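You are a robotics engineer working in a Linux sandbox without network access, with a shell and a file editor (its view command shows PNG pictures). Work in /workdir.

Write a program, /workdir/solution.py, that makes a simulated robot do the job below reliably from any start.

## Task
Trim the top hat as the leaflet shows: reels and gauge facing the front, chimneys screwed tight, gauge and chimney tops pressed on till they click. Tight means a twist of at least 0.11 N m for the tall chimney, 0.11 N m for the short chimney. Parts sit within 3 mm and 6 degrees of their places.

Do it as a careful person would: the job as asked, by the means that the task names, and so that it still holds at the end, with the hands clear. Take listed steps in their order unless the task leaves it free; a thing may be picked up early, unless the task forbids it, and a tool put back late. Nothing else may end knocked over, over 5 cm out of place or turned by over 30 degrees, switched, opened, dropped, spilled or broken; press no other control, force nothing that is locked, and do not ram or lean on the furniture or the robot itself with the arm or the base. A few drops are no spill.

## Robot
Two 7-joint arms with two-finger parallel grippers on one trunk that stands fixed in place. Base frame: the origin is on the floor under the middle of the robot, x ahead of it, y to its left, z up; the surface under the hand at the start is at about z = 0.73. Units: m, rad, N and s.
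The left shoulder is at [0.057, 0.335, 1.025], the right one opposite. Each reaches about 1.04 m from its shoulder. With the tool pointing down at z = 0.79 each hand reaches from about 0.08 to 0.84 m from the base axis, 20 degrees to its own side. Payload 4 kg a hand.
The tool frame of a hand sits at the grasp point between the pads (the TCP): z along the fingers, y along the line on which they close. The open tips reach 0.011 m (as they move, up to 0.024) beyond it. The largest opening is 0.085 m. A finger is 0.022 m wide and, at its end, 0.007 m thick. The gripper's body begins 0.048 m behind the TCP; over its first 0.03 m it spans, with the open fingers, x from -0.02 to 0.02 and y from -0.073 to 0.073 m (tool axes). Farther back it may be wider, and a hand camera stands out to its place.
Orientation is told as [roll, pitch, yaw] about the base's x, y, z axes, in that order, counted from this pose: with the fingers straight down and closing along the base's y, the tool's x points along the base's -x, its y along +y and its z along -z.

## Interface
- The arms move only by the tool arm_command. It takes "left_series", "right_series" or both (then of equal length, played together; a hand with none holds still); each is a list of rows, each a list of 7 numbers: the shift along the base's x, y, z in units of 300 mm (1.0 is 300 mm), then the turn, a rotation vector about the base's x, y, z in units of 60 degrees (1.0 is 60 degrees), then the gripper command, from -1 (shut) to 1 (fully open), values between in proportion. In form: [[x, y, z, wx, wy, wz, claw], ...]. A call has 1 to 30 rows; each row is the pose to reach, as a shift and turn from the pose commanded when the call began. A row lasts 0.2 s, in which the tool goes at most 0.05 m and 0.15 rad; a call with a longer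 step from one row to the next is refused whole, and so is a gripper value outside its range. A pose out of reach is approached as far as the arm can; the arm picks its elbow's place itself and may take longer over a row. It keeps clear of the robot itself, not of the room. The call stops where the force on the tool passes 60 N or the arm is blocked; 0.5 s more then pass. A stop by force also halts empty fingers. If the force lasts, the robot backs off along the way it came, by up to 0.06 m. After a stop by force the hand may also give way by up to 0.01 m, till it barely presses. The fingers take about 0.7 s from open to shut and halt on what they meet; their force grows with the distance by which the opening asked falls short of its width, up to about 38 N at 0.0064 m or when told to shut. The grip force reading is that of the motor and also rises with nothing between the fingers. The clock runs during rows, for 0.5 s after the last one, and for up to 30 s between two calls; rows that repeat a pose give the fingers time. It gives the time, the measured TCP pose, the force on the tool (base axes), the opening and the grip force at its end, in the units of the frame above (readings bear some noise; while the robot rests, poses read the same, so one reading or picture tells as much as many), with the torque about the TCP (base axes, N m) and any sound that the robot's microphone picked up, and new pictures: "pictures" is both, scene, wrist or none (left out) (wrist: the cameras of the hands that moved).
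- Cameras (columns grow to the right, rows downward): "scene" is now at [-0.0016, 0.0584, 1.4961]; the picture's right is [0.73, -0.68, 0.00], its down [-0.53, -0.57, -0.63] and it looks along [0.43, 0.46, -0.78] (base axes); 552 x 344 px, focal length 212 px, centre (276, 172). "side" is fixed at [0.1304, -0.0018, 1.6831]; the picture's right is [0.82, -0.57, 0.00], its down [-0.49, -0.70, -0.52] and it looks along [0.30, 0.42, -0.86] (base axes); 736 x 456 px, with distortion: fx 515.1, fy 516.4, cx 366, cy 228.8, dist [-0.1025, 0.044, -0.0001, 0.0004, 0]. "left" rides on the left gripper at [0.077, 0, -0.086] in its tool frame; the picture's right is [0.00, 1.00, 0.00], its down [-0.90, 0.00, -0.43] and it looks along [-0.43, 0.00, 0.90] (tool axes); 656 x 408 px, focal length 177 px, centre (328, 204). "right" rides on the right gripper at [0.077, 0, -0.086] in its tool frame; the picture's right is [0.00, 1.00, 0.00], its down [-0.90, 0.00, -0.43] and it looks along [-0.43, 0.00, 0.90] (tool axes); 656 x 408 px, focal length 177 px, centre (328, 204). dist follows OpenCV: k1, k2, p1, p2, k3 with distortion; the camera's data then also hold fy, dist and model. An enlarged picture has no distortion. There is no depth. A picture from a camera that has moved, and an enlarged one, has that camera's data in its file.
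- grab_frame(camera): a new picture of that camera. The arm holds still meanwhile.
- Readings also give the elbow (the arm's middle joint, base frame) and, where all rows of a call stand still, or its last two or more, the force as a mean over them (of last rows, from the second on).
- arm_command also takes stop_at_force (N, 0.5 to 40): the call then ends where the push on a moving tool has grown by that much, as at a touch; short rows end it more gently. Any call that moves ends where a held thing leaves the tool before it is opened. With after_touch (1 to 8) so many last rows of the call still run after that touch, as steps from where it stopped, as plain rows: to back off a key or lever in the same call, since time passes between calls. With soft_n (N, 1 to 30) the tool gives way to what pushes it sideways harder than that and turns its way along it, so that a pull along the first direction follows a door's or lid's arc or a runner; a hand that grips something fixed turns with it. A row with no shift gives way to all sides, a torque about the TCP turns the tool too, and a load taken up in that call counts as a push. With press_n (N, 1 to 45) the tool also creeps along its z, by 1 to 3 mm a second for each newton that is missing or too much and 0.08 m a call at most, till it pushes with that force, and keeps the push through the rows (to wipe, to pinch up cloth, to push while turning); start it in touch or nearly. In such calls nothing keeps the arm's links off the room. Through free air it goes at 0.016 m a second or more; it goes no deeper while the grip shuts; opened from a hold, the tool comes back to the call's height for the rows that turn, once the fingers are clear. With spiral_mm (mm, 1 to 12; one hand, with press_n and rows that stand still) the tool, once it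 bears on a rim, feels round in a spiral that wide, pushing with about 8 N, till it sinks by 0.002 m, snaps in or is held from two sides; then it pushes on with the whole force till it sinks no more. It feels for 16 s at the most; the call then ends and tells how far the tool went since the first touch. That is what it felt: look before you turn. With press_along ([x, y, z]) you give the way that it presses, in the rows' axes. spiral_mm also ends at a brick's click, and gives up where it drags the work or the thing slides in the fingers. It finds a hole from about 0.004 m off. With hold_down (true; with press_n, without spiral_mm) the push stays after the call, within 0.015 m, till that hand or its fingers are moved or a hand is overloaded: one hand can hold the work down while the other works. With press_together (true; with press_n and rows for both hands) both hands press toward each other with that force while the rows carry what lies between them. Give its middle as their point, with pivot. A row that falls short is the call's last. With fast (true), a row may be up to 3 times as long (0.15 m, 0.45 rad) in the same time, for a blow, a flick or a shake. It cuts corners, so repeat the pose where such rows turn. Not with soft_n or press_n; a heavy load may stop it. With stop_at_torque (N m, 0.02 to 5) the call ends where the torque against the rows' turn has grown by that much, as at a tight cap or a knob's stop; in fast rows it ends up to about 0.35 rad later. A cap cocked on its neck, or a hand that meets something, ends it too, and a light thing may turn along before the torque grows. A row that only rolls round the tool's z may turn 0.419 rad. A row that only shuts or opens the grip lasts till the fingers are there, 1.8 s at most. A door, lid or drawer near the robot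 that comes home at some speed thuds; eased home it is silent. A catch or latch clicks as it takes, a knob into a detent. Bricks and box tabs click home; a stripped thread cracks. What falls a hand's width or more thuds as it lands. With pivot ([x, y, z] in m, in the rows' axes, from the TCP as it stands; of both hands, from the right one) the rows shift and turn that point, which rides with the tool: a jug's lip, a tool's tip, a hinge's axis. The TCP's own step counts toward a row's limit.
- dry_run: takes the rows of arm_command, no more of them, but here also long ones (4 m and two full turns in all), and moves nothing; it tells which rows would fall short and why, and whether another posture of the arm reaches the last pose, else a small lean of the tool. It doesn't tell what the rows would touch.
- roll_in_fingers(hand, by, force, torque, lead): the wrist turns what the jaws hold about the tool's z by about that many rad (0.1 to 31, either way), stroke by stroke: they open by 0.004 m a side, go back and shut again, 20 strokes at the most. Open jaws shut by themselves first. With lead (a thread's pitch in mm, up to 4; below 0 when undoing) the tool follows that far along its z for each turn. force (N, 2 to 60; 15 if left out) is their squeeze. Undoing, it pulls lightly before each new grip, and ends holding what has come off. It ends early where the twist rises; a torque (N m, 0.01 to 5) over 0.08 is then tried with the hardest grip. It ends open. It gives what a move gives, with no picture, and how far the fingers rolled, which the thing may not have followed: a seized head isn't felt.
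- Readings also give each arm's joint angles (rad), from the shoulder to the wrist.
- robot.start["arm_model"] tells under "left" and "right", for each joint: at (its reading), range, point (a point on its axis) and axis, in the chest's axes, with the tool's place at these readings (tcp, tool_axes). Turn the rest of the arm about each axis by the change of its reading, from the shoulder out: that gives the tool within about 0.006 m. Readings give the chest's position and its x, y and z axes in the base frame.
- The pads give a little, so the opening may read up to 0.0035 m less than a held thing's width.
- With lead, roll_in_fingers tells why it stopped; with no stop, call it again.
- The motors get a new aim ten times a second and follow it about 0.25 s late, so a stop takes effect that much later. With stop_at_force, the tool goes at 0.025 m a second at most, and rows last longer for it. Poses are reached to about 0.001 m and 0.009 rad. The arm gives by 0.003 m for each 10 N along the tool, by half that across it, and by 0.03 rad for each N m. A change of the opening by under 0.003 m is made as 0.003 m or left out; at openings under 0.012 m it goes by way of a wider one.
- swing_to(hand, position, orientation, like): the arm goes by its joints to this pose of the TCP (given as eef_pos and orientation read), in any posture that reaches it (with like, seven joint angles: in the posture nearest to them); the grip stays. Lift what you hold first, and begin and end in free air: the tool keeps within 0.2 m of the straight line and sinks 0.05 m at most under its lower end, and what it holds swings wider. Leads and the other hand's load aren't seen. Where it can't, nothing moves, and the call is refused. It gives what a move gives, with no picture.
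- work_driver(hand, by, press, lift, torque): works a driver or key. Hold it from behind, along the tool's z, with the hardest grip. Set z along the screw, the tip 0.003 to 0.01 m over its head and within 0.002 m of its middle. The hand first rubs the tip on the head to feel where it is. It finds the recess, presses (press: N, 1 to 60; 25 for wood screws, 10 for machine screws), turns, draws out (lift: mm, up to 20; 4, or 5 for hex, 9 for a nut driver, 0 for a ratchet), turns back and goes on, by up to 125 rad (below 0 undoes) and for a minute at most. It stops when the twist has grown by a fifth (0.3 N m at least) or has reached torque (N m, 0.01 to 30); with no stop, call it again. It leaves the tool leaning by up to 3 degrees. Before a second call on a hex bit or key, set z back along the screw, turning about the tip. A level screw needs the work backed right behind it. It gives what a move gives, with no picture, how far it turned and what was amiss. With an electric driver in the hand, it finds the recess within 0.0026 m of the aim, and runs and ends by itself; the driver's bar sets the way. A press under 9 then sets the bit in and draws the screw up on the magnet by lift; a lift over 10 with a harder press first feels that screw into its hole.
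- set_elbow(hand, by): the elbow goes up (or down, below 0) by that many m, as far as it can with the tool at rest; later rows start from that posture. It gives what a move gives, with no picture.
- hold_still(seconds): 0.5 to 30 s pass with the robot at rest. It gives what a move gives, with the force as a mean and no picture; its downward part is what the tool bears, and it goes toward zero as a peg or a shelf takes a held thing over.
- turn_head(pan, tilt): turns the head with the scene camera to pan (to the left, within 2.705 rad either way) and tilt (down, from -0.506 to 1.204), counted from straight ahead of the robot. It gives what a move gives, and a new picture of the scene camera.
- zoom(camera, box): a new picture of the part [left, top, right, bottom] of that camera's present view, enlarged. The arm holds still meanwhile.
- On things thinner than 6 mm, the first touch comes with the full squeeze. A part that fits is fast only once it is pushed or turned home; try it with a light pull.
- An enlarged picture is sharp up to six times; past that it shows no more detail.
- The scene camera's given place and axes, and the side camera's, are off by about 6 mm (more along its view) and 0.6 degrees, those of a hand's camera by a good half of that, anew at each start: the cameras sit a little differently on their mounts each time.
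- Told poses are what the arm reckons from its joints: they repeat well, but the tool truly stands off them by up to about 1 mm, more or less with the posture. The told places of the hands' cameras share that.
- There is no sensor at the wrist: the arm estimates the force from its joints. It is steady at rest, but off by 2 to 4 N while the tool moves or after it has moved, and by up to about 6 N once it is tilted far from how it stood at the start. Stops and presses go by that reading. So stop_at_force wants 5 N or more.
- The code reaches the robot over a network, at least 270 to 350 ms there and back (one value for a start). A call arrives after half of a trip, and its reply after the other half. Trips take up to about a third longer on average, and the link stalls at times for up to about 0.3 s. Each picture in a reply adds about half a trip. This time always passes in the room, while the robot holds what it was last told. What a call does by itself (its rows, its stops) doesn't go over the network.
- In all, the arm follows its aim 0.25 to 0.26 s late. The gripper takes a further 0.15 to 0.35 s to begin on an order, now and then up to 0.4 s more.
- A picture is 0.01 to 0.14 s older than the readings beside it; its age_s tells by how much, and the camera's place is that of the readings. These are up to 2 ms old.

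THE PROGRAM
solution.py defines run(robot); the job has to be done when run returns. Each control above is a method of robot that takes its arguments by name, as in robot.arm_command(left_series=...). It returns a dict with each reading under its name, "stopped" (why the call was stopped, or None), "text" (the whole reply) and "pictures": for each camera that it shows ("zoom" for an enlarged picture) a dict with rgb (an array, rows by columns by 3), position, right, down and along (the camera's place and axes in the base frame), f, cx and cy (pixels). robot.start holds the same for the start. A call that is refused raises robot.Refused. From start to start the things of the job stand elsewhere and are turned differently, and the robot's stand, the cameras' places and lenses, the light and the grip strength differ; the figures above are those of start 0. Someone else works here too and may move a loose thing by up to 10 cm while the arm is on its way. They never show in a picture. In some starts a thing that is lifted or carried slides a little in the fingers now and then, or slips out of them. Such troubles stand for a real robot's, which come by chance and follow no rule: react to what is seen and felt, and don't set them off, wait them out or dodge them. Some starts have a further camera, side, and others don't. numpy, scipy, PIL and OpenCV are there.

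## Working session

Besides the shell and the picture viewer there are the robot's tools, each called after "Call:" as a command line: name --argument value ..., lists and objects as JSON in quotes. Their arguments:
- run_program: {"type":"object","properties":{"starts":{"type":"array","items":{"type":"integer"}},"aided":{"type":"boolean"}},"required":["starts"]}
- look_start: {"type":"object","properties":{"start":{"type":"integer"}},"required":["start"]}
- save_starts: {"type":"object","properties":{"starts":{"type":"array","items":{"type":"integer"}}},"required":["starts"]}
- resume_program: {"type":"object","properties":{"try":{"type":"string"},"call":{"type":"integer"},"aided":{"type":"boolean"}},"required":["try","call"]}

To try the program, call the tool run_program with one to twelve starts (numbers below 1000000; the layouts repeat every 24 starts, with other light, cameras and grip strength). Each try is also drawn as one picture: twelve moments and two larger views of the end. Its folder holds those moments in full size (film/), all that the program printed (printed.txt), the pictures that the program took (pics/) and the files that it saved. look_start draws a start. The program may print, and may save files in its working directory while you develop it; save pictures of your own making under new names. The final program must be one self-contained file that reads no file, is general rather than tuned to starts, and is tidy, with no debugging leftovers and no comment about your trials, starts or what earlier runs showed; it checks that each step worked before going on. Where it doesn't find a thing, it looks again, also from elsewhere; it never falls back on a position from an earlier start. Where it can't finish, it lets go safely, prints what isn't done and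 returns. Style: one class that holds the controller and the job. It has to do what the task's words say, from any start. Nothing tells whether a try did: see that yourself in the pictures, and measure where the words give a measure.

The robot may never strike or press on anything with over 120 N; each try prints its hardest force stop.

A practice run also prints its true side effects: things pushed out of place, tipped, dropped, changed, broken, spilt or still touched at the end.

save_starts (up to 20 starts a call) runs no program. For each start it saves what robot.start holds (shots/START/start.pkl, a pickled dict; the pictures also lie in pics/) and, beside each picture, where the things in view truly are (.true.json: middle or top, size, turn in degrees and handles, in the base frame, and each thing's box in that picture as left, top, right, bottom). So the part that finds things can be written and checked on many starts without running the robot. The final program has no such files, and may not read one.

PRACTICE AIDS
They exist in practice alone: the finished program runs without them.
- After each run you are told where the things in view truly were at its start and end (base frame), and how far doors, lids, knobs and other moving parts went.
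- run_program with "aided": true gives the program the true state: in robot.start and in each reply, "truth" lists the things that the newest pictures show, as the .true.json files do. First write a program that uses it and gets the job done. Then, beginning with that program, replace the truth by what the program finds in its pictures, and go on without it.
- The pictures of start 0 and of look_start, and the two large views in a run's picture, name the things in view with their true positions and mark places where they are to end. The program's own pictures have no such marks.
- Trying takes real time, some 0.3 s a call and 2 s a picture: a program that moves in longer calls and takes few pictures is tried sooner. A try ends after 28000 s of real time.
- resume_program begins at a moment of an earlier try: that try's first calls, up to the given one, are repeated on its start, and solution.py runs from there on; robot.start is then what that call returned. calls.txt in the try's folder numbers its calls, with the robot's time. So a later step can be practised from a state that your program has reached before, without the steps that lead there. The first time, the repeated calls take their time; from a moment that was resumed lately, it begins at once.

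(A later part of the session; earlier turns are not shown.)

```bash
cd /workdir; cat src/s5_see.py src/s6_find.py
```

```text
# ---------------------------------------------------------------- pictures

def camera_pose(picture):
    pose = shift(picture["position"])
    pose[:3, :3] = Rotation.from_matrix(np.column_stack([picture[k] for k in ("right", "down", "along")])).as_matrix()
    return pose


def make_view(picture, camera, screens=()):
    """A picture with its camera's pose, the solids in front of the scene and the fields that searches read."""
    rgb = picture["rgb"]
    smooth = cv2.GaussianBlur(np.log(rgb.astype(np.float32) + 30), (0, 0), 0.9)
    gx, gy = (cv2.Sobel(smooth, cv2.CV_32F, *order, scale=1 / 8) for order in ((1, 0), (0, 1)))
    xx, yy, xy = (np.sum(product, 2) for product in (gx * gx, gy * gy, gx * gy))
    noise = max(float(np.percentile(xx + yy, 40)), 2e-5)
    gradient = np.dstack([xx - yy, 2 * xy, xx + yy])
    return Record(rgb=rgb, camera=camera, f=picture["f"], centre=np.array([picture["cx"], picture["cy"]]) - 0.5,
                  size=np.array(rgb.shape[1::-1]), screens=screens, gradient=gradient, noise=noise, smaller={},
                  grain=gradient[..., :2] / (gradient[..., 2:] + 12 * noise))


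def reduced(view, point, pixel):
    """The view, made smaller till a pixel covers about that length at the point."""
    factor = round(2 * pixel * view.f / np.linalg.norm(point - view.camera[:3, 3])) / 2
    if factor <= 1:
        return view
    if factor not in view.smaller:
        cx, cy = (view.centre + 0.5) / factor
        rgb = cv2.resize(view.rgb, None, fx=1 / factor, fy=1 / factor, interpolation=cv2.INTER_AREA)
        view.smaller[factor] = make_view(dict(rgb=rgb, f=view.f / factor, cx=cx, cy=cy), None)
    return Record(**{**vars(view.smaller[factor]), "camera": view.camera, "screens": view.screens})


def project(view, points, camera=None):
    camera = view.camera if camera is None else camera
    q = (points - camera[:3, 3]) @ camera[:3, :3]
    return view.centre + view.f * q[..., :2] / np.maximum(q[..., 2:], 1e-3)


def inside(view, pixels, border=3):
    return np.all((pixels > border) & (pixels < view.size - 1 - border), -1)


def sample(field, pixels):
    grid = pixels.astype(np.float32).reshape(-1, pixels.shape[-2], 2)
    return cv2.remap(field, grid, None, cv2.INTER_LINEAR).reshape(*pixels.shape[:-1], -1)


def seen_edges(view, solids, pose, pitch, screens=()):
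    """Visible edge points about `pitch` pixels apart, their pixels and the edges' normals there."""
    eye, solids = view.camera[:3, 3], placed(solids, pose)
    spacing = pitch * np.linalg.norm(solids[-1].middle - eye) / view.f
    points, directions = edges(solids, eye, spacing, [*view.screens, *screens])
    pixels = project(view, points)
    tangent = unit(project(view, points + directions * 1e-4) - pixels)
    return points, pixels, tangent[:, ::-1] * (1, -1)


def doubled(normals):
    return np.column_stack([normals[:, 0] ** 2 - normals[:, 1] ** 2, 2 * normals[:, 0] * normals[:, 1]])


def match_edges(view, pixels, normals, reach):
    """For each edge point the offset along its normal of the picture's likeliest edge, and its quality."""
    steps = np.arange(-int(2 * reach) - 2, int(2 * reach) + 3)
    g = sample(view.gradient, pixels[:, None] + steps[:, None] * normals[:, None])
    aligned = np.sum(g[..., :2] * doubled(normals)[:, None], -1)
    strength = np.sqrt(np.maximum(aligned + g[..., 2], 0))
    before, here, after = strength[:, :-2], strength[:, 1:-1], strength[:, 2:]
    quality = np.maximum(aligned / (g[..., 2] + 12 * view.noise), 0)[:, 1:-1] ** 2
    quality *= (here >= before) & (here > after)
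    best = np.argmax(quality * here ** 0.3 * np.exp(-0.5 * (steps[1:-1] / reach) ** 2), 1)
    rows = np.arange(len(best))
    a, b, c = before[rows, best], here[rows, best], after[rows, best]
    return steps[1:-1][best] + np.clip(0.5 * (a - c) / (a - 2 * b + c - 1e-12), -0.5, 0.5), quality[rows, best]


def fit_edges(views, solids, model, spread, screens=(), reaches=(6, 4, 2.5, 1.5, 1.5)):
    """Finds the parameters with which the solids' edges lie on the pictures' edges.

    model(parameters) gives the solids' pose and each view's camera; `spread` is how far each
    parameter is likely to be from zero. Returns the parameters and the share of edges that fit.
    """
    spread, x = np.array(spread), np.zeros(len(spread))
    share = 0.0
    for reach in reaches:
        pose, cameras = model(x * spread)
        matches = []
        for view, camera in zip(views, cameras):
            view = Record(**{**vars(view), "camera": camera})
            points, pixels, normals = seen_edges(view, solids, pose, 4, screens)
            keep = inside(view, pixels, 2 * reach + 3)
            if keep.sum() < 12:
                return x * spread, 0.0
            offset, quality = match_edges(view, pixels[keep], normals[keep], reach)
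            goal = pixels[keep] + offset[:, None] * normals[keep]
            matches.append((apply(inverse(pose), points[keep]), goal, normals[keep], quality))
        quality = np.concatenate([match[3] for match in matches])

        def misfit(x):
            pose, cameras = model(x * spread)
            return np.concatenate([np.sum((project(view, apply(pose, points), camera) - goal) * normals, 1)
                                   for view, camera, (points, goal, normals, _) in zip(views, cameras, matches)])

        error = misfit(x)
        slope = np.column_stack([(misfit(x + 1e-3 * e) - error) * 1e3 for e in np.eye(len(x))])
        step = np.zeros(len(x))
        for _ in range(6):
            weight = 0.15 * quality / (1 + ((error + slope @ step) / (0.6 * reach)) ** 2) ** 2
            step = -np.linalg.solve(slope.T @ (slope * weight[:, None]) + np.eye(len(x)),
                                    slope.T @ (weight * error) + x)
        x = x + step
        share = np.mean(np.sqrt(quality) * np.exp(-0.5 * (misfit(x) / 1.3) ** 2))
    return x * spread, share


def fit_pose(views, solids, pose, spread, screens=(), **options):
    """Refines a pose; `spread` is the doubt about its shift and its turn. Views may disagree by a little."""
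    def model(x):
        slips = np.reshape(x[6:], (-1, 2)) if len(views) > 1 else [(0, 0)]
        return nudge(pose, x[:6]), [view.camera @ shift(*slip, 0) for view, slip in zip(views, slips)]

    step, share = fit_edges(views, solids, model, [*spread, *[0.6 * MM] * (2 * len(views) * (len(views) > 1))],
                            screens, **options)
    return nudge(pose, step[:6]), share


def grid(radius, step, axis=Z):
    """Offsets that fill a square across the axis."""
    marks = np.arange(-int(radius / step), int(radius / step) + 1) * step
    return np.stack(np.meshgrid(marks, marks), -1).reshape(-1, 2) @ np.eye(3)[axis == 0]


def search(views, solids, poses, offsets, step, screens=()):
    """How well the pictures' grain runs along the solids' edges, for each pose shifted by each offset."""
    total, count = np.zeros((2, len(poses), len(offsets)))
    for view in views:
        view = reduced(view, apply(poses[0], solids[-1].middle), step / 1.7)
        moves = np.float32(offsets @ view.camera[:3, :3])[:, None]
        for k, pose in enumerate(poses):
            points, _, normals = seen_edges(view, solids, pose, 3, screens)
            if len(points):
                q = np.float32(apply(inverse(view.camera), points)) + moves
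                pixels = q[..., :2] * (view.f / np.maximum(q[..., 2:], 1e-3)) + np.float32(view.centre)
                total[k] += sample(view.grain, pixels).reshape(len(offsets), -1) @ np.float32(doubled(normals)).ravel()
                count[k] += inside(view, pixels, 0).sum(1)
    return total / (count + 0.25 * count.max() + 10)


def turned(pose, point, swing, solids, step, axis=Z):
    """The pose turned about a point by up to `swing` either way, in turns that move the solids by a step."""
    arm = max(np.linalg.norm(np.cross(apply(pose, s.middle) - point, axis)) + 0.7 * s.size for s in solids)
    count = int(swing * arm / (1.5 * step) + 0.5)
    return [turn(axis * swing * k / max(count, 1), point) @ pose for k in range(-count, count + 1)]


def track(views, solids, poses, radius, step, spread, screens=(), axis=Z):
    """Searches round the poses, then fits; returns the best pose and the share of edges that fit."""
    offsets = grid(radius, step, axis)
    scores = search(views, solids, poses, offsets, step, screens) - 0.03 * np.linalg.norm(offsets, axis=1) / radius
    which, where = np.unravel_index(np.argmax(scores), scores.shape)
    return fit_pose(views, solids, shift(offsets[where]) @ poses[which], spread, screens)


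# ---------------------------------------------------------------- finding things, and ways to move them

# Rounds of looking: places of the camera, and the spots it takes pictures of (mm on the board).
SURVEY = [([(170, -150), (420, -30), (300, 230)], [(130, -110), (370, -110), (190, 90), (400, 90), (290, 250)]),
          ([(-200, -120), (-300, 70)], [(-320, 0)]),
          ([(-150, -170), (90, -150)], [(-150, -120), (0, -130), (0, 60)]),
          ([(520, 20), (430, 280)], [(520, -80), (520, 160), (420, 360)]),
          ([(-300, 170), (-420, -80)], [(-340, 240), (-500, 100), (-460, -110)])]
HUES = {"red reel": 2, "yellow reel": 48, "green reel": 115, "blue reel": 224, "purple reel": 297}
LYING_FLAT = np.array([4 * MM, 4 * MM, 0.2 * MM, 0.1 * DEG, 0.1 * DEG, 3 * DEG])
LYING_ANYHOW = np.array([4 * MM, 4 * MM, 1.5 * MM, 4 * DEG, 4 * DEG, 4 * DEG])


def likely_hats(views):
    """The poses at which wide pictures show the outline of a hat best."""
    solids = [rod(140, 0, 5, "felt", rims="top"), HAT.solids[1]]
    offsets, found = grid(0.05, 0.008), []
    for x, y in itertools.product(np.arange(0.25, 1.1, 0.1), np.arange(-0.8, 0.9, 0.1)):
        pose = flat_pose(x, y, BOARD_TOP)
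        scores = search(views, solids, [pose], offsets, 0.008)[0]
        found.append((scores.max(), shift(offsets[scores.argmax()]) @ pose))
    poses = []
    for score, pose in sorted(found, key=lambda pair: -pair[0]):
        if score > 0.18 and all(np.linalg.norm(pose[:3, 3] - other[:3, 3]) > 0.08 for other in poses):
            poses.append(pose)
    return poses[:2]


def band_sightings(views, spots, screens):
    """Where the band may lie near the spots: (share of edges that fit, shape, pose, False)."""
    offsets, found = grid(0.04, 0.004), []
    for tile in np.concatenate([spot + grid(0.16, 0.08) for spot in spots]):
        scores = search(views, BAND.solids[:1], [shift(tile)], offsets, 0.004, screens)[0]
        found.append((scores.max(), shift(tile + offsets[scores.argmax()])))
    score, pose = max(found, key=lambda pair: pair[0])
    if score < 0.15:
        return []
    pose, _ = fit_pose(views, BAND.solids[:1], pose, LYING_FLAT, screens)
    poses = [pose @ at(0, 0, 0, yaw) for yaw in np.arange(0, 360, 1.5)]
    scores = search(views, BAND.solids[1:], poses, grid(2 * MM, 2 * MM), 2 * MM, placed(BAND.solids[:1], pose))
    pose, share = fit_pose(views, BAND.solids, poses[scores.max(1).argmax()], LYING_FLAT, screens)
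    return [(share, BAND, flat_pose(*pose[:2, 3], BOARD_TOP, heading(pose)), False)]


def peaks(points, scores, least, most):
    """The points with the highest scores, 2 cm apart at least."""
    spots, scores = [], scores.copy()
    while len(spots) < most and scores.max() > least:
        spots.append(points[scores.argmax()])
        scores[np.linalg.norm(points - spots[-1], axis=1) < 0.02] = -np.inf
    return spots


def in_sight(view, points, screens, margin=0.15 * MM):
    return inside(view, project(view, points)) & ~hidden([*screens, *view.screens], points, view.camera[:3, 3], margin)


def busy_spots(views, points, known, most):
    """The points over which the pictures show edges that run every way and belong to nothing known."""
    total, count = np.zeros((2, len(points)))
    over = points + 0.014 * Z
    for view in views:
        shown = in_sight(view, over, known)
        if not shown.any():
            continue
        middle = np.median(over[shown], 0)
        view = reduced(view, middle, MM)
        grain, scale = view.grain.copy(), view.f / np.linalg.norm(middle - view.camera[:3, 3])
        for solid in view.screens:
            cv2.fillConvexPoly(grain, cv2.convexHull(np.int32(project(view, surface(solid, 0.02)))), (0, 0))
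        pixels = project(view, edges(known, view.camera[:3, 3], 2 * MM)[0])
        for pixel in pixels[inside(view, pixels, 0)]:
            cv2.circle(grain, np.int32(pixel + 0.5).tolist(), 3, (0, 0), -1)
        grain *= np.linalg.norm(grain, axis=2, keepdims=True)
        busy = (cv2.GaussianBlur(np.linalg.norm(grain, axis=2), (0, 0), 8 * MM * scale)
                - np.linalg.norm(cv2.GaussianBlur(grain, (0, 0), 8 * MM * scale), axis=2))
        total += shown * np.sqrt(np.maximum(sample(busy, project(view, over)[:, None])[:, 0, 0], 0))
        count += shown
    return peaks(points, total / (count + 0.3), 0.12, most)


def gleam(view, points):
    """By how much a picture is whiter at the points than anywhere on a ring of a ball's size round them."""
    white = cv2.GaussianBlur(np.log(view.rgb.min(2) + np.float32(30)), (0, 0), 2)
    ring = circle(12 * MM, 0, 6 * MM)[0] @ view.camera[:3, :3].T
    values = sample(white, project(view, points[:, None] + np.vstack([np.zeros(3), ring])))[..., 0]
    return values[:, 0] - values[:, 1:].max(1)


def gleaming_spots(views, points, known, most):
    over = points + 0.023 * Z
    scores = [np.clip(gleam(view, over), 0, 0.2) * in_sight(view, over, known, -2 * MM) for view in views]
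    return peaks(points, np.sum(scores, 0), 0.05, most)


def tint(views, points, screens, normals=None):
    """The median chroma at points of a surface, as a complex number whose angle is the hue; 0 if unseen."""
    colours = []
    for view in views:
        shown = in_sight(view, points, screens, -1.5 * MM)
        if normals is not None:
            shown &= np.sum(unit(view.camera[:3, 3] - points) * normals, 1) > 0.25
        colours += list(sample(view.rgb, project(view, points)[:, None])[shown, 0])
    if len(colours) < 5:
        return 0j
    chroma = np.log(np.array(colours) + 10.0) @ np.exp(2j * np.pi / 3 * np.arange(3))
    return complex(np.median(chroma.real), np.median(chroma.imag))


def reel_name(views, pose, screens):
    """The name of the reel at a pose, after the colour of its thread; None if that isn't to be seen."""
    points = np.concatenate([circle(13 * MM, z * MM, 3 * MM)[0] for z in (10, 14, 18, 22)])
    chroma = tint(views, apply(pose, points), screens + placed(REEL.solids[::2], pose),
                  unit(points * (1, 1, 0)) @ pose[:3, :3].T)
    if abs(chroma) > 0.2:
        return min(HUES, key=lambda name: abs(wrap(np.angle(chroma) - HUES[name] * DEG)))


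def face_forward(views, pose, screens):
    """The gauge's pose, turned about if that puts its pale face, not its brass back, where the model has it."""
    disc = apply(DIAL, circle(9 * MM, 7 * MM, 2 * MM)[0])
    poses = [pose, pose @ at(0, 0, 0, 180)]
    return min(poses, key=lambda side: abs(tint(views, apply(side, disc), screens, -side[:3, 1])) or 0.55)


def evidence(views, kind, pose, share, screens):
    """How sure it is that a part is there, by the share of its edges that fit and by its looks.

    The ball mirrors what is round it, so its outline is faint; its white highlight gives it away.
    """
    if kind is not BALL and kind is not CONE:
        return share
    core = apply(pose, kind.mark + 0.6 * (kind.points - kind.mark))
    chroma = tint(views, core, screens)
    if kind is CONE:
        return share * (abs(chroma) > 0.25 and 33 * DEG < np.angle(chroma) < 70 * DEG)
    gleams = [gleam(view, core).max() for view in views if in_sight(view, core, screens).mean() > 0.7]
    return (share + 0.25) * (bool(gleams) and np.median(gleams) > 0.04 and abs(chroma) < 0.45)


def views_of(views, point):
    """From each place of the camera the picture that shows a point best."""
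    views = [view for view in views if inside(view, project(view, point), 25)]
    views = sorted(views, key=lambda view: -np.max(abs(project(view, point) / view.size - 0.5)))
    return list({view.camera[:3, 3].round(2).tobytes(): view for view in views}.values())


def part_sightings(views, kinds, spot, lying, screens):
    """The best fits of the kinds at a spot: (evidence, shape, pose, whether in a holder)."""
    screens = [solid for solid in screens if np.linalg.norm(solid.middle - spot) < solid.size + 0.15]
    views = [view for view in views_of(views, spot + 0.014 * Z) if in_sight(view, spot[None] + 0.014 * Z, screens)[0]]
    offsets, found = grid(0.022 if lying else 0.016, 0.002), []
    for kind in kinds if views else ():
        ways = [(rest, kind.solids) for rest in kind.rests if (tilt(rest) > DEG) == lying]
        if kind.holder and not lying:
            ways = [(np.eye(4), kind.holder.solids + kind.solids)]
        for rest, solids in ways:
            count = 1 if kind.fold > 2 and not lying else 48 if kind is PLATE else 24
            poses = [shift(spot) @ at(0, 0, 0, 360 * k / count) @ rest for k in range(count)]
            scores = search(views, solids, poses, offsets, 0.002, screens)
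            scores[:, np.linalg.norm(offsets, axis=1) > 0.01] *= kind is not BALL
            which, where = np.unravel_index(scores.argmax(), scores.shape)
            found.append((scores.max(), kind, solids, shift(offsets[where]) @ poses[which]))
    sightings = []
    for score, kind, solids, pose in sorted(found, key=lambda entry: -entry[0])[:3]:
        if score > 0.15 or kind is BALL:
            spread = LYING_ANYHOW * (1, 1, 2, 1, 1, 1.5) if lying or kind is PLATE else LYING_FLAT * (1, 1, 1, 1, 1, 3)
            pose, share = fit_pose(views, solids, pose, spread, screens)
            pose = face_forward(views, pose, screens) if kind is GAUGE else pose
            share = evidence(views, kind, pose, share, screens) - 0.1 * (len(views) < 2) - 0.08 * (lying and kind is BALL)
            sightings.append((share, kind, pose, solids is not kind.solids))
    return sightings


def cheapest_chain(cost, penalty=5.0, most=3):
    """The cheapest moves (from, to, hold) from node 0 to node 1, given each hold's cost at each node."""
    to_go = np.where(np.arange(len(cost)) == 1, 0.0, np.inf)
    levels = []
    for _ in range(most if len(cost) > 2 else 1):
        arrive = cost + to_go[:, None]
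        ends, leave = arrive.argmin(0), cost + arrive.min(0)
        holds, to_go = leave.argmin(1), leave.min(1) + penalty
        levels.append((ends, holds, to_go[0]))
        to_go[:2] = np.inf
    count = int(np.argmin([level[2] for level in levels]))
    if np.isinf(levels[count][2]):
        return []
    chain, node = [], 0
    for ends, holds, _ in levels[count::-1]:
        chain.append((node, ends[holds[node]], holds[node]))
        node = chain[-1][1]
    return chain
```

```bash
cd /workdir; sed -n 1,420p src/s7_job.py
```

```text
# ---------------------------------------------------------------- the controller and the job

GAP = 5 * MM
PITCH, THREAD_TURNS = 1.25 * MM, 3.05
FEELING = [np.zeros(3)] * 2 + [1.6 * MM * polar(1, angle)[:3, 0] for angle in (0, 180, 60, 240, 120, 300)]
DOUBTFUL, SEEN, LIKELY, SURE = 0.33, 0.36, 0.47, 0.57


class Trouble(Exception):
    """A step didn't work out."""


class HatTrimmer:
    def __init__(self, robot):
        self.robot, self.reply = robot, robot.start
        self.lens = {hand: robot.start["pictures"][hand] for hand in SHOULDERS}
        self.mount = {hand: inverse(self.tool(hand)) @ camera_pose(self.lens[hand]) for hand in SHOULDERS}
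        self.opening = {hand: self.width(hand) for hand in SHOULDERS}
        self.things, self.on_hat, self.calibrated, self.balked = {}, ["hat"], [], []
        self.hand, self.held, self.last_seen, self.home = None, None, {}, None
        self.turns, self.tight, self.mistakes = {}, [], []

    # ------------------------------------------------------------ moving

    def call(self, name, **arguments):
        try:
            reply = getattr(self.robot, name)(**arguments)
        except self.robot.Refused as refusal:
            raise Trouble(f"the robot refused {name}: {refusal}") from None
        if "left_eef_pos" in reply:
            self.reply = reply
        return reply

    def tool(self, hand=None):
        hand = hand or self.hand
        pose = shift(self.reply[hand + "_eef_pos"])
        pose[:3, :3] = Rotation.from_euler("xyz", self.reply[hand + "_orientation"]).as_matrix()
        return pose @ FINGERS_DOWN

    def width(self, hand=None):
        return self.reply[(hand or self.hand) + "_gripper_width"]

    def spin(self):
        joint = self.reply[self.hand + "_joint angles"][6] * SIDES[self.hand]
        return joint + wrap(arm_state(self.hand, self.tool())[2] - joint)

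    def swivel(self):
        """How far the elbow is swung outward from its highest place."""
        _, middle, up, aside = elbow_circle(self.hand, self.tool())
        elbow = self.reply[self.hand + "_elbow"] - SHOULDERS[self.hand] - middle
        return np.arctan2(elbow @ aside, elbow @ up)

    def mind_elbow(self, roll=0.0):
        """Keeps the elbow swung out, which keeps the wrist bent; rolling the hand will drag it along."""
        drift, swivel = 0.25 * roll * SIDES[self.hand], self.swivel()
        up = elbow_circle(self.hand, self.tool())[2]
        if swivel > 0 and up[2] > 0.1 and not 18 * DEG < swivel + drift < 85 * DEG:
            wanted = np.clip(SWIVEL - 0.6 * drift, 20 * DEG, 85 * DEG)
            self.call("set_elbow", hand=self.hand, by=round(up[2] * (np.cos(wanted) - np.cos(swivel)), 4))

    def play(self, poses, **options):
        """Runs the tool through poses 0.2 s apart; tells whether it got to the last one."""
        claw = float(np.clip(self.opening[self.hand] / 0.0425 - 1, -1, 1))
        for first in range(0, len(poses), 30):
            steps = [difference(self.tool(), pose) for pose in poses[first:first + 30]]
            rows = [[*(move / 0.3), *(spin / 60 / DEG), claw] for move, spin in steps]
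            reply = self.call("arm_command", **{self.hand + "_series": np.round(rows, 6).tolist()}, **options)
            if self.held and self.width() < max(self.held.width - 6 * MM, 0.3 * self.held.width):
                self.lose_hold()
            if reply["stopped"] or "out of reach" in reply["text"]:
                return False
        return True

    def move(self, goal, speed=0.15, **options):
        return self.play(paced([self.tool(), goal], speed, 0.6), **options)

    def grip(self, opening):
        self.opening[self.hand] = opening
        self.play([self.tool()])
        return self.width()

    def lose_hold(self):
        name, self.held = self.held.name, None
        self.forget(name, self.tool()[:3, 3])
        raise Trouble(f"the {name} slipped out of the fingers")

    def body(self):
        """Points on the hand and on what it holds, in the tool's frame."""
        if self.held:
            load = apply(self.held.pose, self.things[self.held.name].shape.points)
            return np.concatenate([hand_points(round(self.held.width / MM), 8 * MM), load])
        return hand_points(round(max(self.opening[self.hand], self.width()) / MM), 8 * MM)

    def slack(self, path, points, solids):
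        """By how much a path keeps the room it should; it may be tighter near its ends."""
        ends = [clearance(apply(pose, points), solids) for pose in (path[0], path[-1])]
        along = np.cumsum([0] + [np.linalg.norm(a[:3, 3] - b[:3, 3]) for a, b in zip(path, path[1:])])
        wanted = np.minimum(*(end - 0.3 * abs(end) + 0.08 * way for end, way in zip(ends, (along, along[-1] - along))))
        return min(clearance(apply(pose, points), solids, 0.012) - min(want, 0.012) for pose, want in zip(path, wanted))

    def travel(self, goal):
        """Goes to a pose by the lowest path that is clear of everything known."""
        start, points, solids = self.tool(), self.body(), self.solids(self.held and self.held.name)
        best = (-np.inf, None)
        for level in max(start[2, 3], goal[2, 3]) + np.array([-1, 0, 0.02, 0.045, 0.075, 0.11, 0.15, 0.2, 0.26]):
            a, b = (within_reach(self.hand, raised(p, level - p[2, 3])) if level > p[2, 3] else p for p in (start, goal))
            path = line(start, a)[:-1] + arc(self.hand, a, b, self.spin()) + line(b, goal)[1:]
            best = max(best, (self.slack(path, points, solids), path), key=lambda pair: pair[0])
            if best[0] >= 0:
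                break
        if best[0] < -8 * MM:
            raise Trouble("no clear way for the hand")
        self.mind_elbow(arm_state(self.hand, goal)[2] - self.spin())
        arrived = self.play(paced(best[1], 0.2, 0.66))
        self.mind_elbow()
        if not arrived and not (self.near(goal, 0.04, 0.5) and self.move(goal)):
            self.balked.append(goal)
            raise Trouble("the arm didn't get to its goal")

    def near(self, pose, length, angle):
        move, spin = difference(self.tool(), pose)
        return np.linalg.norm(move) < length and np.linalg.norm(spin) < angle

    def well_posed(self):
        return self.swivel() > 10 * DEG and self.reply[self.hand + "_joint angles"][1] > 0.1

    def park(self):
        """Takes the hand aside, in the posture from which all of the table is in reach."""
        spot = shift(SHOULDERS[self.hand] * (1, 1.5, 1) + (0.25, 0, 0.08)) @ FINGERS_DOWN
        pose = with_spin(self.hand, spot, np.clip(self.spin(), -1.5, 1.5))
        if not self.near(pose, 0.02, 0.2) and (self.well_posed() or self.tool()[2, 3] < 1.0):
            self.travel(pose)
        if not self.well_posed():
            angles = Rotation.from_matrix((with_spin(self.hand, spot, 0.0) @ FINGERS_DOWN)[:3, :3]).as_euler("xyz")
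            self.call("swing_to", hand=self.hand, position=spot[:3, 3].tolist(), orientation=angles.tolist(), like=PARKED)

    def use(self, hand):
        """Makes a hand the working one, with the other out of its way."""
        if hand != self.hand:
            self.hand = next(other for other in SHOULDERS if other != hand)
            self.park()
            self.hand = hand
        if not self.well_posed():
            self.park()

    # ------------------------------------------------------------ what is where

    def note(self, name, kind, pose, entry=0.0):
        self.things[name] = Record(shape=kind, pose=pose, entry=entry)

    def forget(self, name, point):
        del self.things[name]
        self.last_seen[name] = point

    def solids(self, *without):
        if "board" not in self.things:
            return [box((-2000, 2000), (-2000, 2000), (0, 1000))]
        return [solid for name, thing in self.things.items() if name not in without
                for solid in placed(thing.shape.solids, thing.pose)]

    def update(self, name, pose):
        """Takes a new pose for a thing; all that is on the hat moves as one."""
        step = pose @ inverse(self.things[name].pose)
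        for other in self.on_hat if name in self.on_hat else [name]:
            self.things[other].pose = step @ self.things[other].pose

    def where(self, place):
        return self.things[place.carrier].pose @ place.pose

    def nearest_hand(self, point):
        return min(self.calibrated or SHOULDERS,
                   key=lambda hand: np.linalg.norm(SHOULDERS[hand] - point) - 0.12 * (hand == self.hand))

    # ------------------------------------------------------------ looking

    def picture(self, points, margin):
        """An enlarged picture by the working hand's camera that takes in the points."""
        lens, mount = self.lens[self.hand], self.mount[self.hand]
        q = apply(inverse(self.tool() @ mount), np.reshape(points, (-1, 3)))
        depth = np.maximum(q[:, 2:], 0.05)
        size = np.array(lens["rgb"].shape[1::-1])
        low, high = (np.clip((lens["cx"], lens["cy"]) + lens["f"] * (q[:, :2] + side * margin) / depth, 0, size)
                     for side in (-1, 1))
        low, high = low.min(0), high.max(0)
        half = size / 2 * np.clip(np.max((high - low) / size), 0.22, 0.9)
        middle = np.clip((low + high) / 2, half, size - half)
        reply = self.call("zoom", camera=self.hand, box=np.round([*(middle - half), *(middle + half)], 1).tolist())
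        screens = placed(hand_solids(round(self.width() / MM)), self.tool())
        return make_view(reply["pictures"]["zoom"], self.tool() @ mount, screens)

    def view_from(self, eye, point):
        """Brings the camera as near to `eye` as the arm allows, facing the point."""
        poses, points, solids = ATTITUDES.copy(), self.body(), self.solids()
        for _ in range(14):
            poses[:, :3, 3] = eye - poses[:, :3, :3] @ CAMERA[:3, 3]
            askew = np.arccos(np.clip(poses[:, :3, 2] @ unit(point - eye), -1, 1))
            cost = strain(self.hand, poses) + 8 * askew ** 2 + 0.3 * abs(arm_state(self.hand, poses)[2] - self.spin())
            for k in np.argsort(cost)[:12]:
                if cost[k] < 6 and clearance(apply(poses[k], points), solids, 0.03) >= 0.025:
                    return self.travel(poses[k].copy())
            level = (eye - SHOULDERS[self.hand]) * (1, 1, 0)
            eye = eye + unit(level) * np.clip(0.45 - np.linalg.norm(level), -0.03, 0.03) + 0.01 * Z
        raise Trouble("no place to look from")

    def toward_arm(self, point, angle=0.0):
        return apply(turn(Z * angle), unit((SHOULDERS[self.hand] - point) * (1, 1, 0)))

    def find_hat(self):
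        """Picks out likely hats in wide pictures and lets a hand's camera confirm one."""
        pictures = list(self.robot.start["pictures"].items())
        pictures = [picture for name, picture in pictures if name != "side"]
        for pan in (None, 0.0, 0.7, -0.7):
            if pan is not None:
                pictures = list(self.call("turn_head", pan=pan, tilt=0.9)["pictures"].values())
            for pose in likely_hats([make_view(picture, camera_pose(picture)) for picture in pictures]):
                top = apply(pose, 0.09 * Z)
                self.use(self.nearest_hand(top))
                self.view_from(top + 0.12 * self.toward_arm(top) + 0.3 * Z, top)
                views = [self.picture(top, 0.13)]
                pose, _ = track(views, HAT.solids[:3], [pose], 0.04, 3 * MM, LYING_FLAT)
                poses = [pose @ at(0, 0, 0, yaw) for yaw in range(0, 360, 3)]
                pose, studs = track(views, HAT.solids[3:], poses, 3 * MM, MM, LYING_FLAT)
                pose, share = fit_pose(views, HAT.solids, pose, LYING_FLAT)
                if min(share, studs) > SEEN:
                    self.note("hat", HAT, pose)
                    self.note("board", BOARD, pose)
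                    return
        raise Trouble("the hat is nowhere to be seen")

    def calibrate(self):
        """Finds how the hand's camera truly sits, from the crown seen with the wrist turned three ways."""
        hat, views, tools = self.things["hat"].pose, [], []
        top = apply(hat, 0.09 * Z)
        azimuth = np.arctan2(*self.toward_arm(top)[1::-1])
        for spin in np.array([-2.0, 0.0, 2.0]) * (1 if self.spin() < 0 else -1):
            poses = [with_spin(self.hand, backed(shift(top) @ leaning(lean * DEG, azimuth, 0), 0.09), spin)
                     for lean in range(0, 50, 5)]
            poses = [pose for pose in poses if arm_state(self.hand, pose)[0] < 0.7
                     and clearance(apply(pose, self.body()), self.solids()) > 0.012]
            if poses:
                self.travel(poses[0])
                views.append(self.picture(top, 0.1))
                tools.append(self.tool())
        mount = self.mount[self.hand]
        step, share = fit_edges(views, HAT.solids, lambda x: (nudge(hat, x[:6]), [t @ nudge(mount, x[6:]) for t in tools]),
                                [*LYING_FLAT, *[4 * MM] * 3, *[0.5 * DEG] * 3], reaches=(20, 14, 9, 6, 4, 2.5, 1.5, 1.5))
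        if len(views) > 1 and share > SEEN:
            self.mount[self.hand] = nudge(mount, step[6:])
            self.update("hat", nudge(hat, step[:6]))
            self.calibrated.append(self.hand)

    def find_card(self):
        """Finds the leaflet, which stands behind the hat and in the arms' way."""
        hat = self.things["hat"].pose
        poses = [hat @ at(x, y, -9, yaw) for x in range(-200, 201, 100) for y in (260, 360) for yaw in range(-18, 19, 3)]
        for aside in (0, 0.15, -0.15):
            self.view_from(apply(hat, (aside, -0.1, 0.38)), apply(hat, (0, 0.2, 0.05)))
            view = self.picture(apply(hat, (0, 0.25, 0.12)), 0.3)
            pose, share = track([view], CARD.solids[:1], poses, 0.055, 0.005, 2 * LYING_FLAT, self.solids("board"))
            if share > SEEN:
                return self.note("leaflet", CARD, pose)
        raise Trouble("the leaflet can't be made out")

    def look_over(self, eyes, spots):
        """Pictures of spots on the table from over other spots."""
        views = []
        self.use(self.nearest_hand(np.mean(spots, 0)))
        for eye in eyes:
            near = [spot for spot in spots if np.linalg.norm(spot - eye) < 0.34]
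            self.view_from(eye + 0.3 * Z, np.mean(near, 0))
            views += [self.picture(spot, 0.14) for spot in near]
        return views

    def look_closely(self, spot):
        views = []
        self.use(self.nearest_hand(spot))
        for angle in (-1.2, 1.2):
            self.view_from(spot + 0.1 * self.toward_arm(spot, angle) + 0.22 * Z, spot)
            views.append(self.picture(spot + 0.02 * Z, 0.08))
        return views

    def floor(self, points):
        """The height of what lies under the points."""
        floors = [("board", 0), ("hat", 0), ("hat", 2)] + [("plate", 0)] * ("plate" in self.on_hat)
        height = np.full(len(points), TABLE)
        for name, index in floors:
            solid, = placed(self.things[name].shape.solids[index:index + 1], self.things[name].pose)
            level = np.column_stack([points[:, :2], np.full(len(points), solid.middle[2])])
            height = np.where(distance(solid, level) < 0, solid.frame[2, 3] + solid.z[1], height)
        return height

    def is_free(self, kind, pose, standing):
        """Whether a part seen at that pose would be clear of all that is known, and not an old mistake."""
        middle = apply(pose, kind.mark)
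        others = self.solids(*(name for name in KIT if standing and KIT[name] is kind.holder))
        return (clearance(apply(pose, kind.points), others) > -4 * MM
                and clearance(middle[None], self.solids("board", "hat")) > 5 * MM
                and not any(kind is old and np.linalg.norm(middle - point) < 0.008 for old, point in self.mistakes))

    def missing(self, kind=None):
        return [name for name in KIT if name not in self.things and (kind is None or KIT[name] is kind)]

    def accept(self, views, sightings, least):
        """Adds missing things from the best of the sightings."""
        for share, kind, pose, standing in sorted(sightings, key=lambda sighting: -sighting[0]):
            names = self.missing(kind)
            if share > least and names and self.is_free(kind, pose, standing):
                name = reel_name(views, pose, self.solids("board")) if kind is REEL else names[0]
                if name in names:
                    self.note(name, kind, pose, kind.holder.solids[0].z[1] if standing else 0.0)
                    if standing and clearance(pose[None, :3, 3], self.solids(name, "board")) > 8 * MM:
                        for holder in self.missing(kind.holder)[:1]:
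                            self.note(holder, kind.holder, pose)

    def identify(self, views, spots, radius, least):
        """Adds the missing things that the pictures show round the spots; returns the doubtful sightings."""
        if self.missing(BAND):
            self.accept(views, band_sightings(views, spots, self.solids("board")), LIKELY)
        points = np.unique(np.round(np.concatenate([spot + grid(radius, 0.004) for spot in spots]) / 0.004), axis=0) * 0.004
        points[:, 2] = self.floor(points)
        points = points[np.min([distance(solid, points + 0.012 * Z) for solid in self.solids("board")], 0) > 0.005]
        sightings = []
        for finder, most, ways in ((busy_spots, 24, [False]), (busy_spots, 12, [False]), (busy_spots, 8, [True]),
                                   (gleaming_spots, 4, [False, True])):
            for mark, lying in itertools.product(finder(views, points, self.solids("board"), most), ways):
                kinds = {id(KIT[name]): KIT[name] for name in self.missing()
                         if name != "band" and (name == "ball") == (finder is gleaming_spots)}
                if kinds and clearance(mark[None] + 0.012 * Z, self.solids("board", "hat")) > 0.006:
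                    found = [self.settle(*sighting) for sighting in
                             part_sightings(views, kinds.values(), mark, lying, self.solids("board"))]
                    self.accept(views, [sighting for sighting in found if len(sighting[1].grasps)], SURE)
                    sightings += found
        self.accept(views, sightings, least)
        return sorted((sighting for sighting in sightings if sighting[0] > DOUBTFUL), key=lambda sighting: -sighting[0])

    def settle(self, share, kind, pose, standing):
        """A sighting, with its pose set flat on what lies under it if it is nearly so."""
        flat = flat_pose(*pose[:2, 3], self.floor(pose[None, :3, 3])[0], heading(pose))
        if tilt(pose) < 2.5 * DEG and abs(flat[2, 3] - pose[2, 3]) < 4 * MM:
            pose = flat
        return share, kind, pose, standing

    def look_into(self, doubts):
        """Takes a closer look where a part may have been seen."""
        tried = []
        for _, kind, pose, standing in doubts:
            spot = apply(pose, kind.mark) * (1, 1, 0) + BOARD_TOP * Z
            if (self.missing(kind) and self.is_free(kind, pose, standing) and len(tried) < 6
                    and all(np.linalg.norm(spot - other) > 0.03 for other in tried)):
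                tried.append(spot)
                self.identify(self.look_closely(spot), [spot], 0.04, LIKELY)

    def survey(self, names):
        """Looks for parts where they were last seen, then all over the table."""
        board = self.things["board"].pose
        rounds = [[apply(board, np.array([(x, y, 0) for x, y in marks]) * MM) for marks in pair] for pair in SURVEY]
        for name in names:
            if name in self.last_seen:
                spot = self.last_seen[name] * (1, 1, 0) + BOARD_TOP * Z
                rounds.insert(0, ([spot + polar(120, angle)[:3, 3] for angle in (60, 180, 300)], [spot]))
        for eyes, spots in rounds:
            self.look_into(self.identify(self.look_over(eyes, spots), spots, 0.15, SURE))
            if all(name in self.things for name in names):
                return
        raise Trouble("not seen anywhere: " + ", ".join(name for name in names if name not in self.things))

    def locate(self, name, view, radius=0.012, swing=5 * DEG, about=None):
        """Finds a thing anew near its known pose; tells whether it is there."""
        thing, step = self.things[name], 1.5 * MM
        upright = tilt(thing.pose) < 1 * DEG
        swing = 0.0 if upright and thing.shape.fold > 2 else swing
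        about = apply(thing.pose, thing.shape.mark) if about is None else about
        screens = self.solids(name, "board", self.held and self.held.name)
        if self.held:
            screens += placed(self.things[self.held.name].shape.solids, self.tool() @ self.held.pose)
        pose, share = track([view], thing.shape.solids, turned(thing.pose, about, swing, thing.shape.solids, step),
                            radius, step, LYING_FLAT if upright else LYING_ANYHOW, screens)
        if share > SEEN:
            self.update(name, flat_pose(*pose[:2, 3], thing.pose[2, 3], heading(pose)) if upright else pose)
        return share > SEEN

    def look_at(self, name, margin=0.02):
        thing = self.things[name]
        return self.picture(apply(thing.pose, thing.shape.points), margin)

    def look_in_hand(self):
        """Measures how the held part sits in the fingers."""
        held, kind = self.held, self.things[self.held.name].shape
        view = self.picture(apply(self.tool() @ held.pose, kind.points), 0.012)
        view.camera, view.screens = self.mount[self.hand], hand_solids(round(self.width() / MM))
        poses = turned(held.pose, held.handle, 20 * DEG, kind.solids, 1.5 * MM, Y)
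        slid, loose = track([view], kind.solids, poses, 0.014, 1.5 * MM,
                            [3 * MM, 0.4 * MM, 3 * MM, 2 * DEG, 5 * DEG, 2 * DEG], axis=Y)
        kept, tight = fit_pose([view], kind.solids, held.pose,
                               [0.4 * MM, 0.3 * MM, 0.4 * MM, 0.5 * DEG, 0.5 * DEG, 0.5 * DEG])
        if max(loose, tight) > SEEN:
            held.pose = kept if tight > loose - 0.04 else slid

    # ------------------------------------------------------------ planning

    def ease(self, hand, kind, pose, entry):
        """What each grasp of a part at that pose costs the arm; infinite if it is out of reach."""
        tools = pose @ kind.grasps
        cost = strain(hand, tools) + kind.costs[:, None] + 0.4 * (hand != self.hand) + 4 * (hand not in self.calibrated)
        cost += 0.3 * (strain(hand, raised(tools, entry + 0.02)) + strain(hand, backed(tools, 0.06)))
        cost[abs(tools[..., 2, 1]) > 0.3] = np.inf
        floor = apply(pose, kind.points)[:, 2].min()
        for width in np.unique(kind.widths):
            these = kind.widths == width
            lowest = np.min(tools[these][..., 2, :3] @ hand_corners(round((width + 2 * GAP) / MM)).T, -1)
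            cost[these] += np.where(lowest + tools[these][..., 2, 3] > floor + 1.5 * MM, 0, np.inf)
        for failed in self.balked:
            alike = np.einsum("...ij,ij->...", tools[..., :3, :3], failed[:3, :3]) > 2.85
            cost[alike & (np.linalg.norm(tools[..., :3, 3] - failed[:3, 3], axis=-1) < 0.1)] += 6
        return cost

    def crowding(self, kind, pose, entry, tool, width, others):
        """What the lack of room costs a hand that comes to a part along its fingers and lifts it."""
        points = hand_points(round((width + 2 * GAP) / MM), 4 * MM)
        with_part = others + placed(kind.solids, pose)
```

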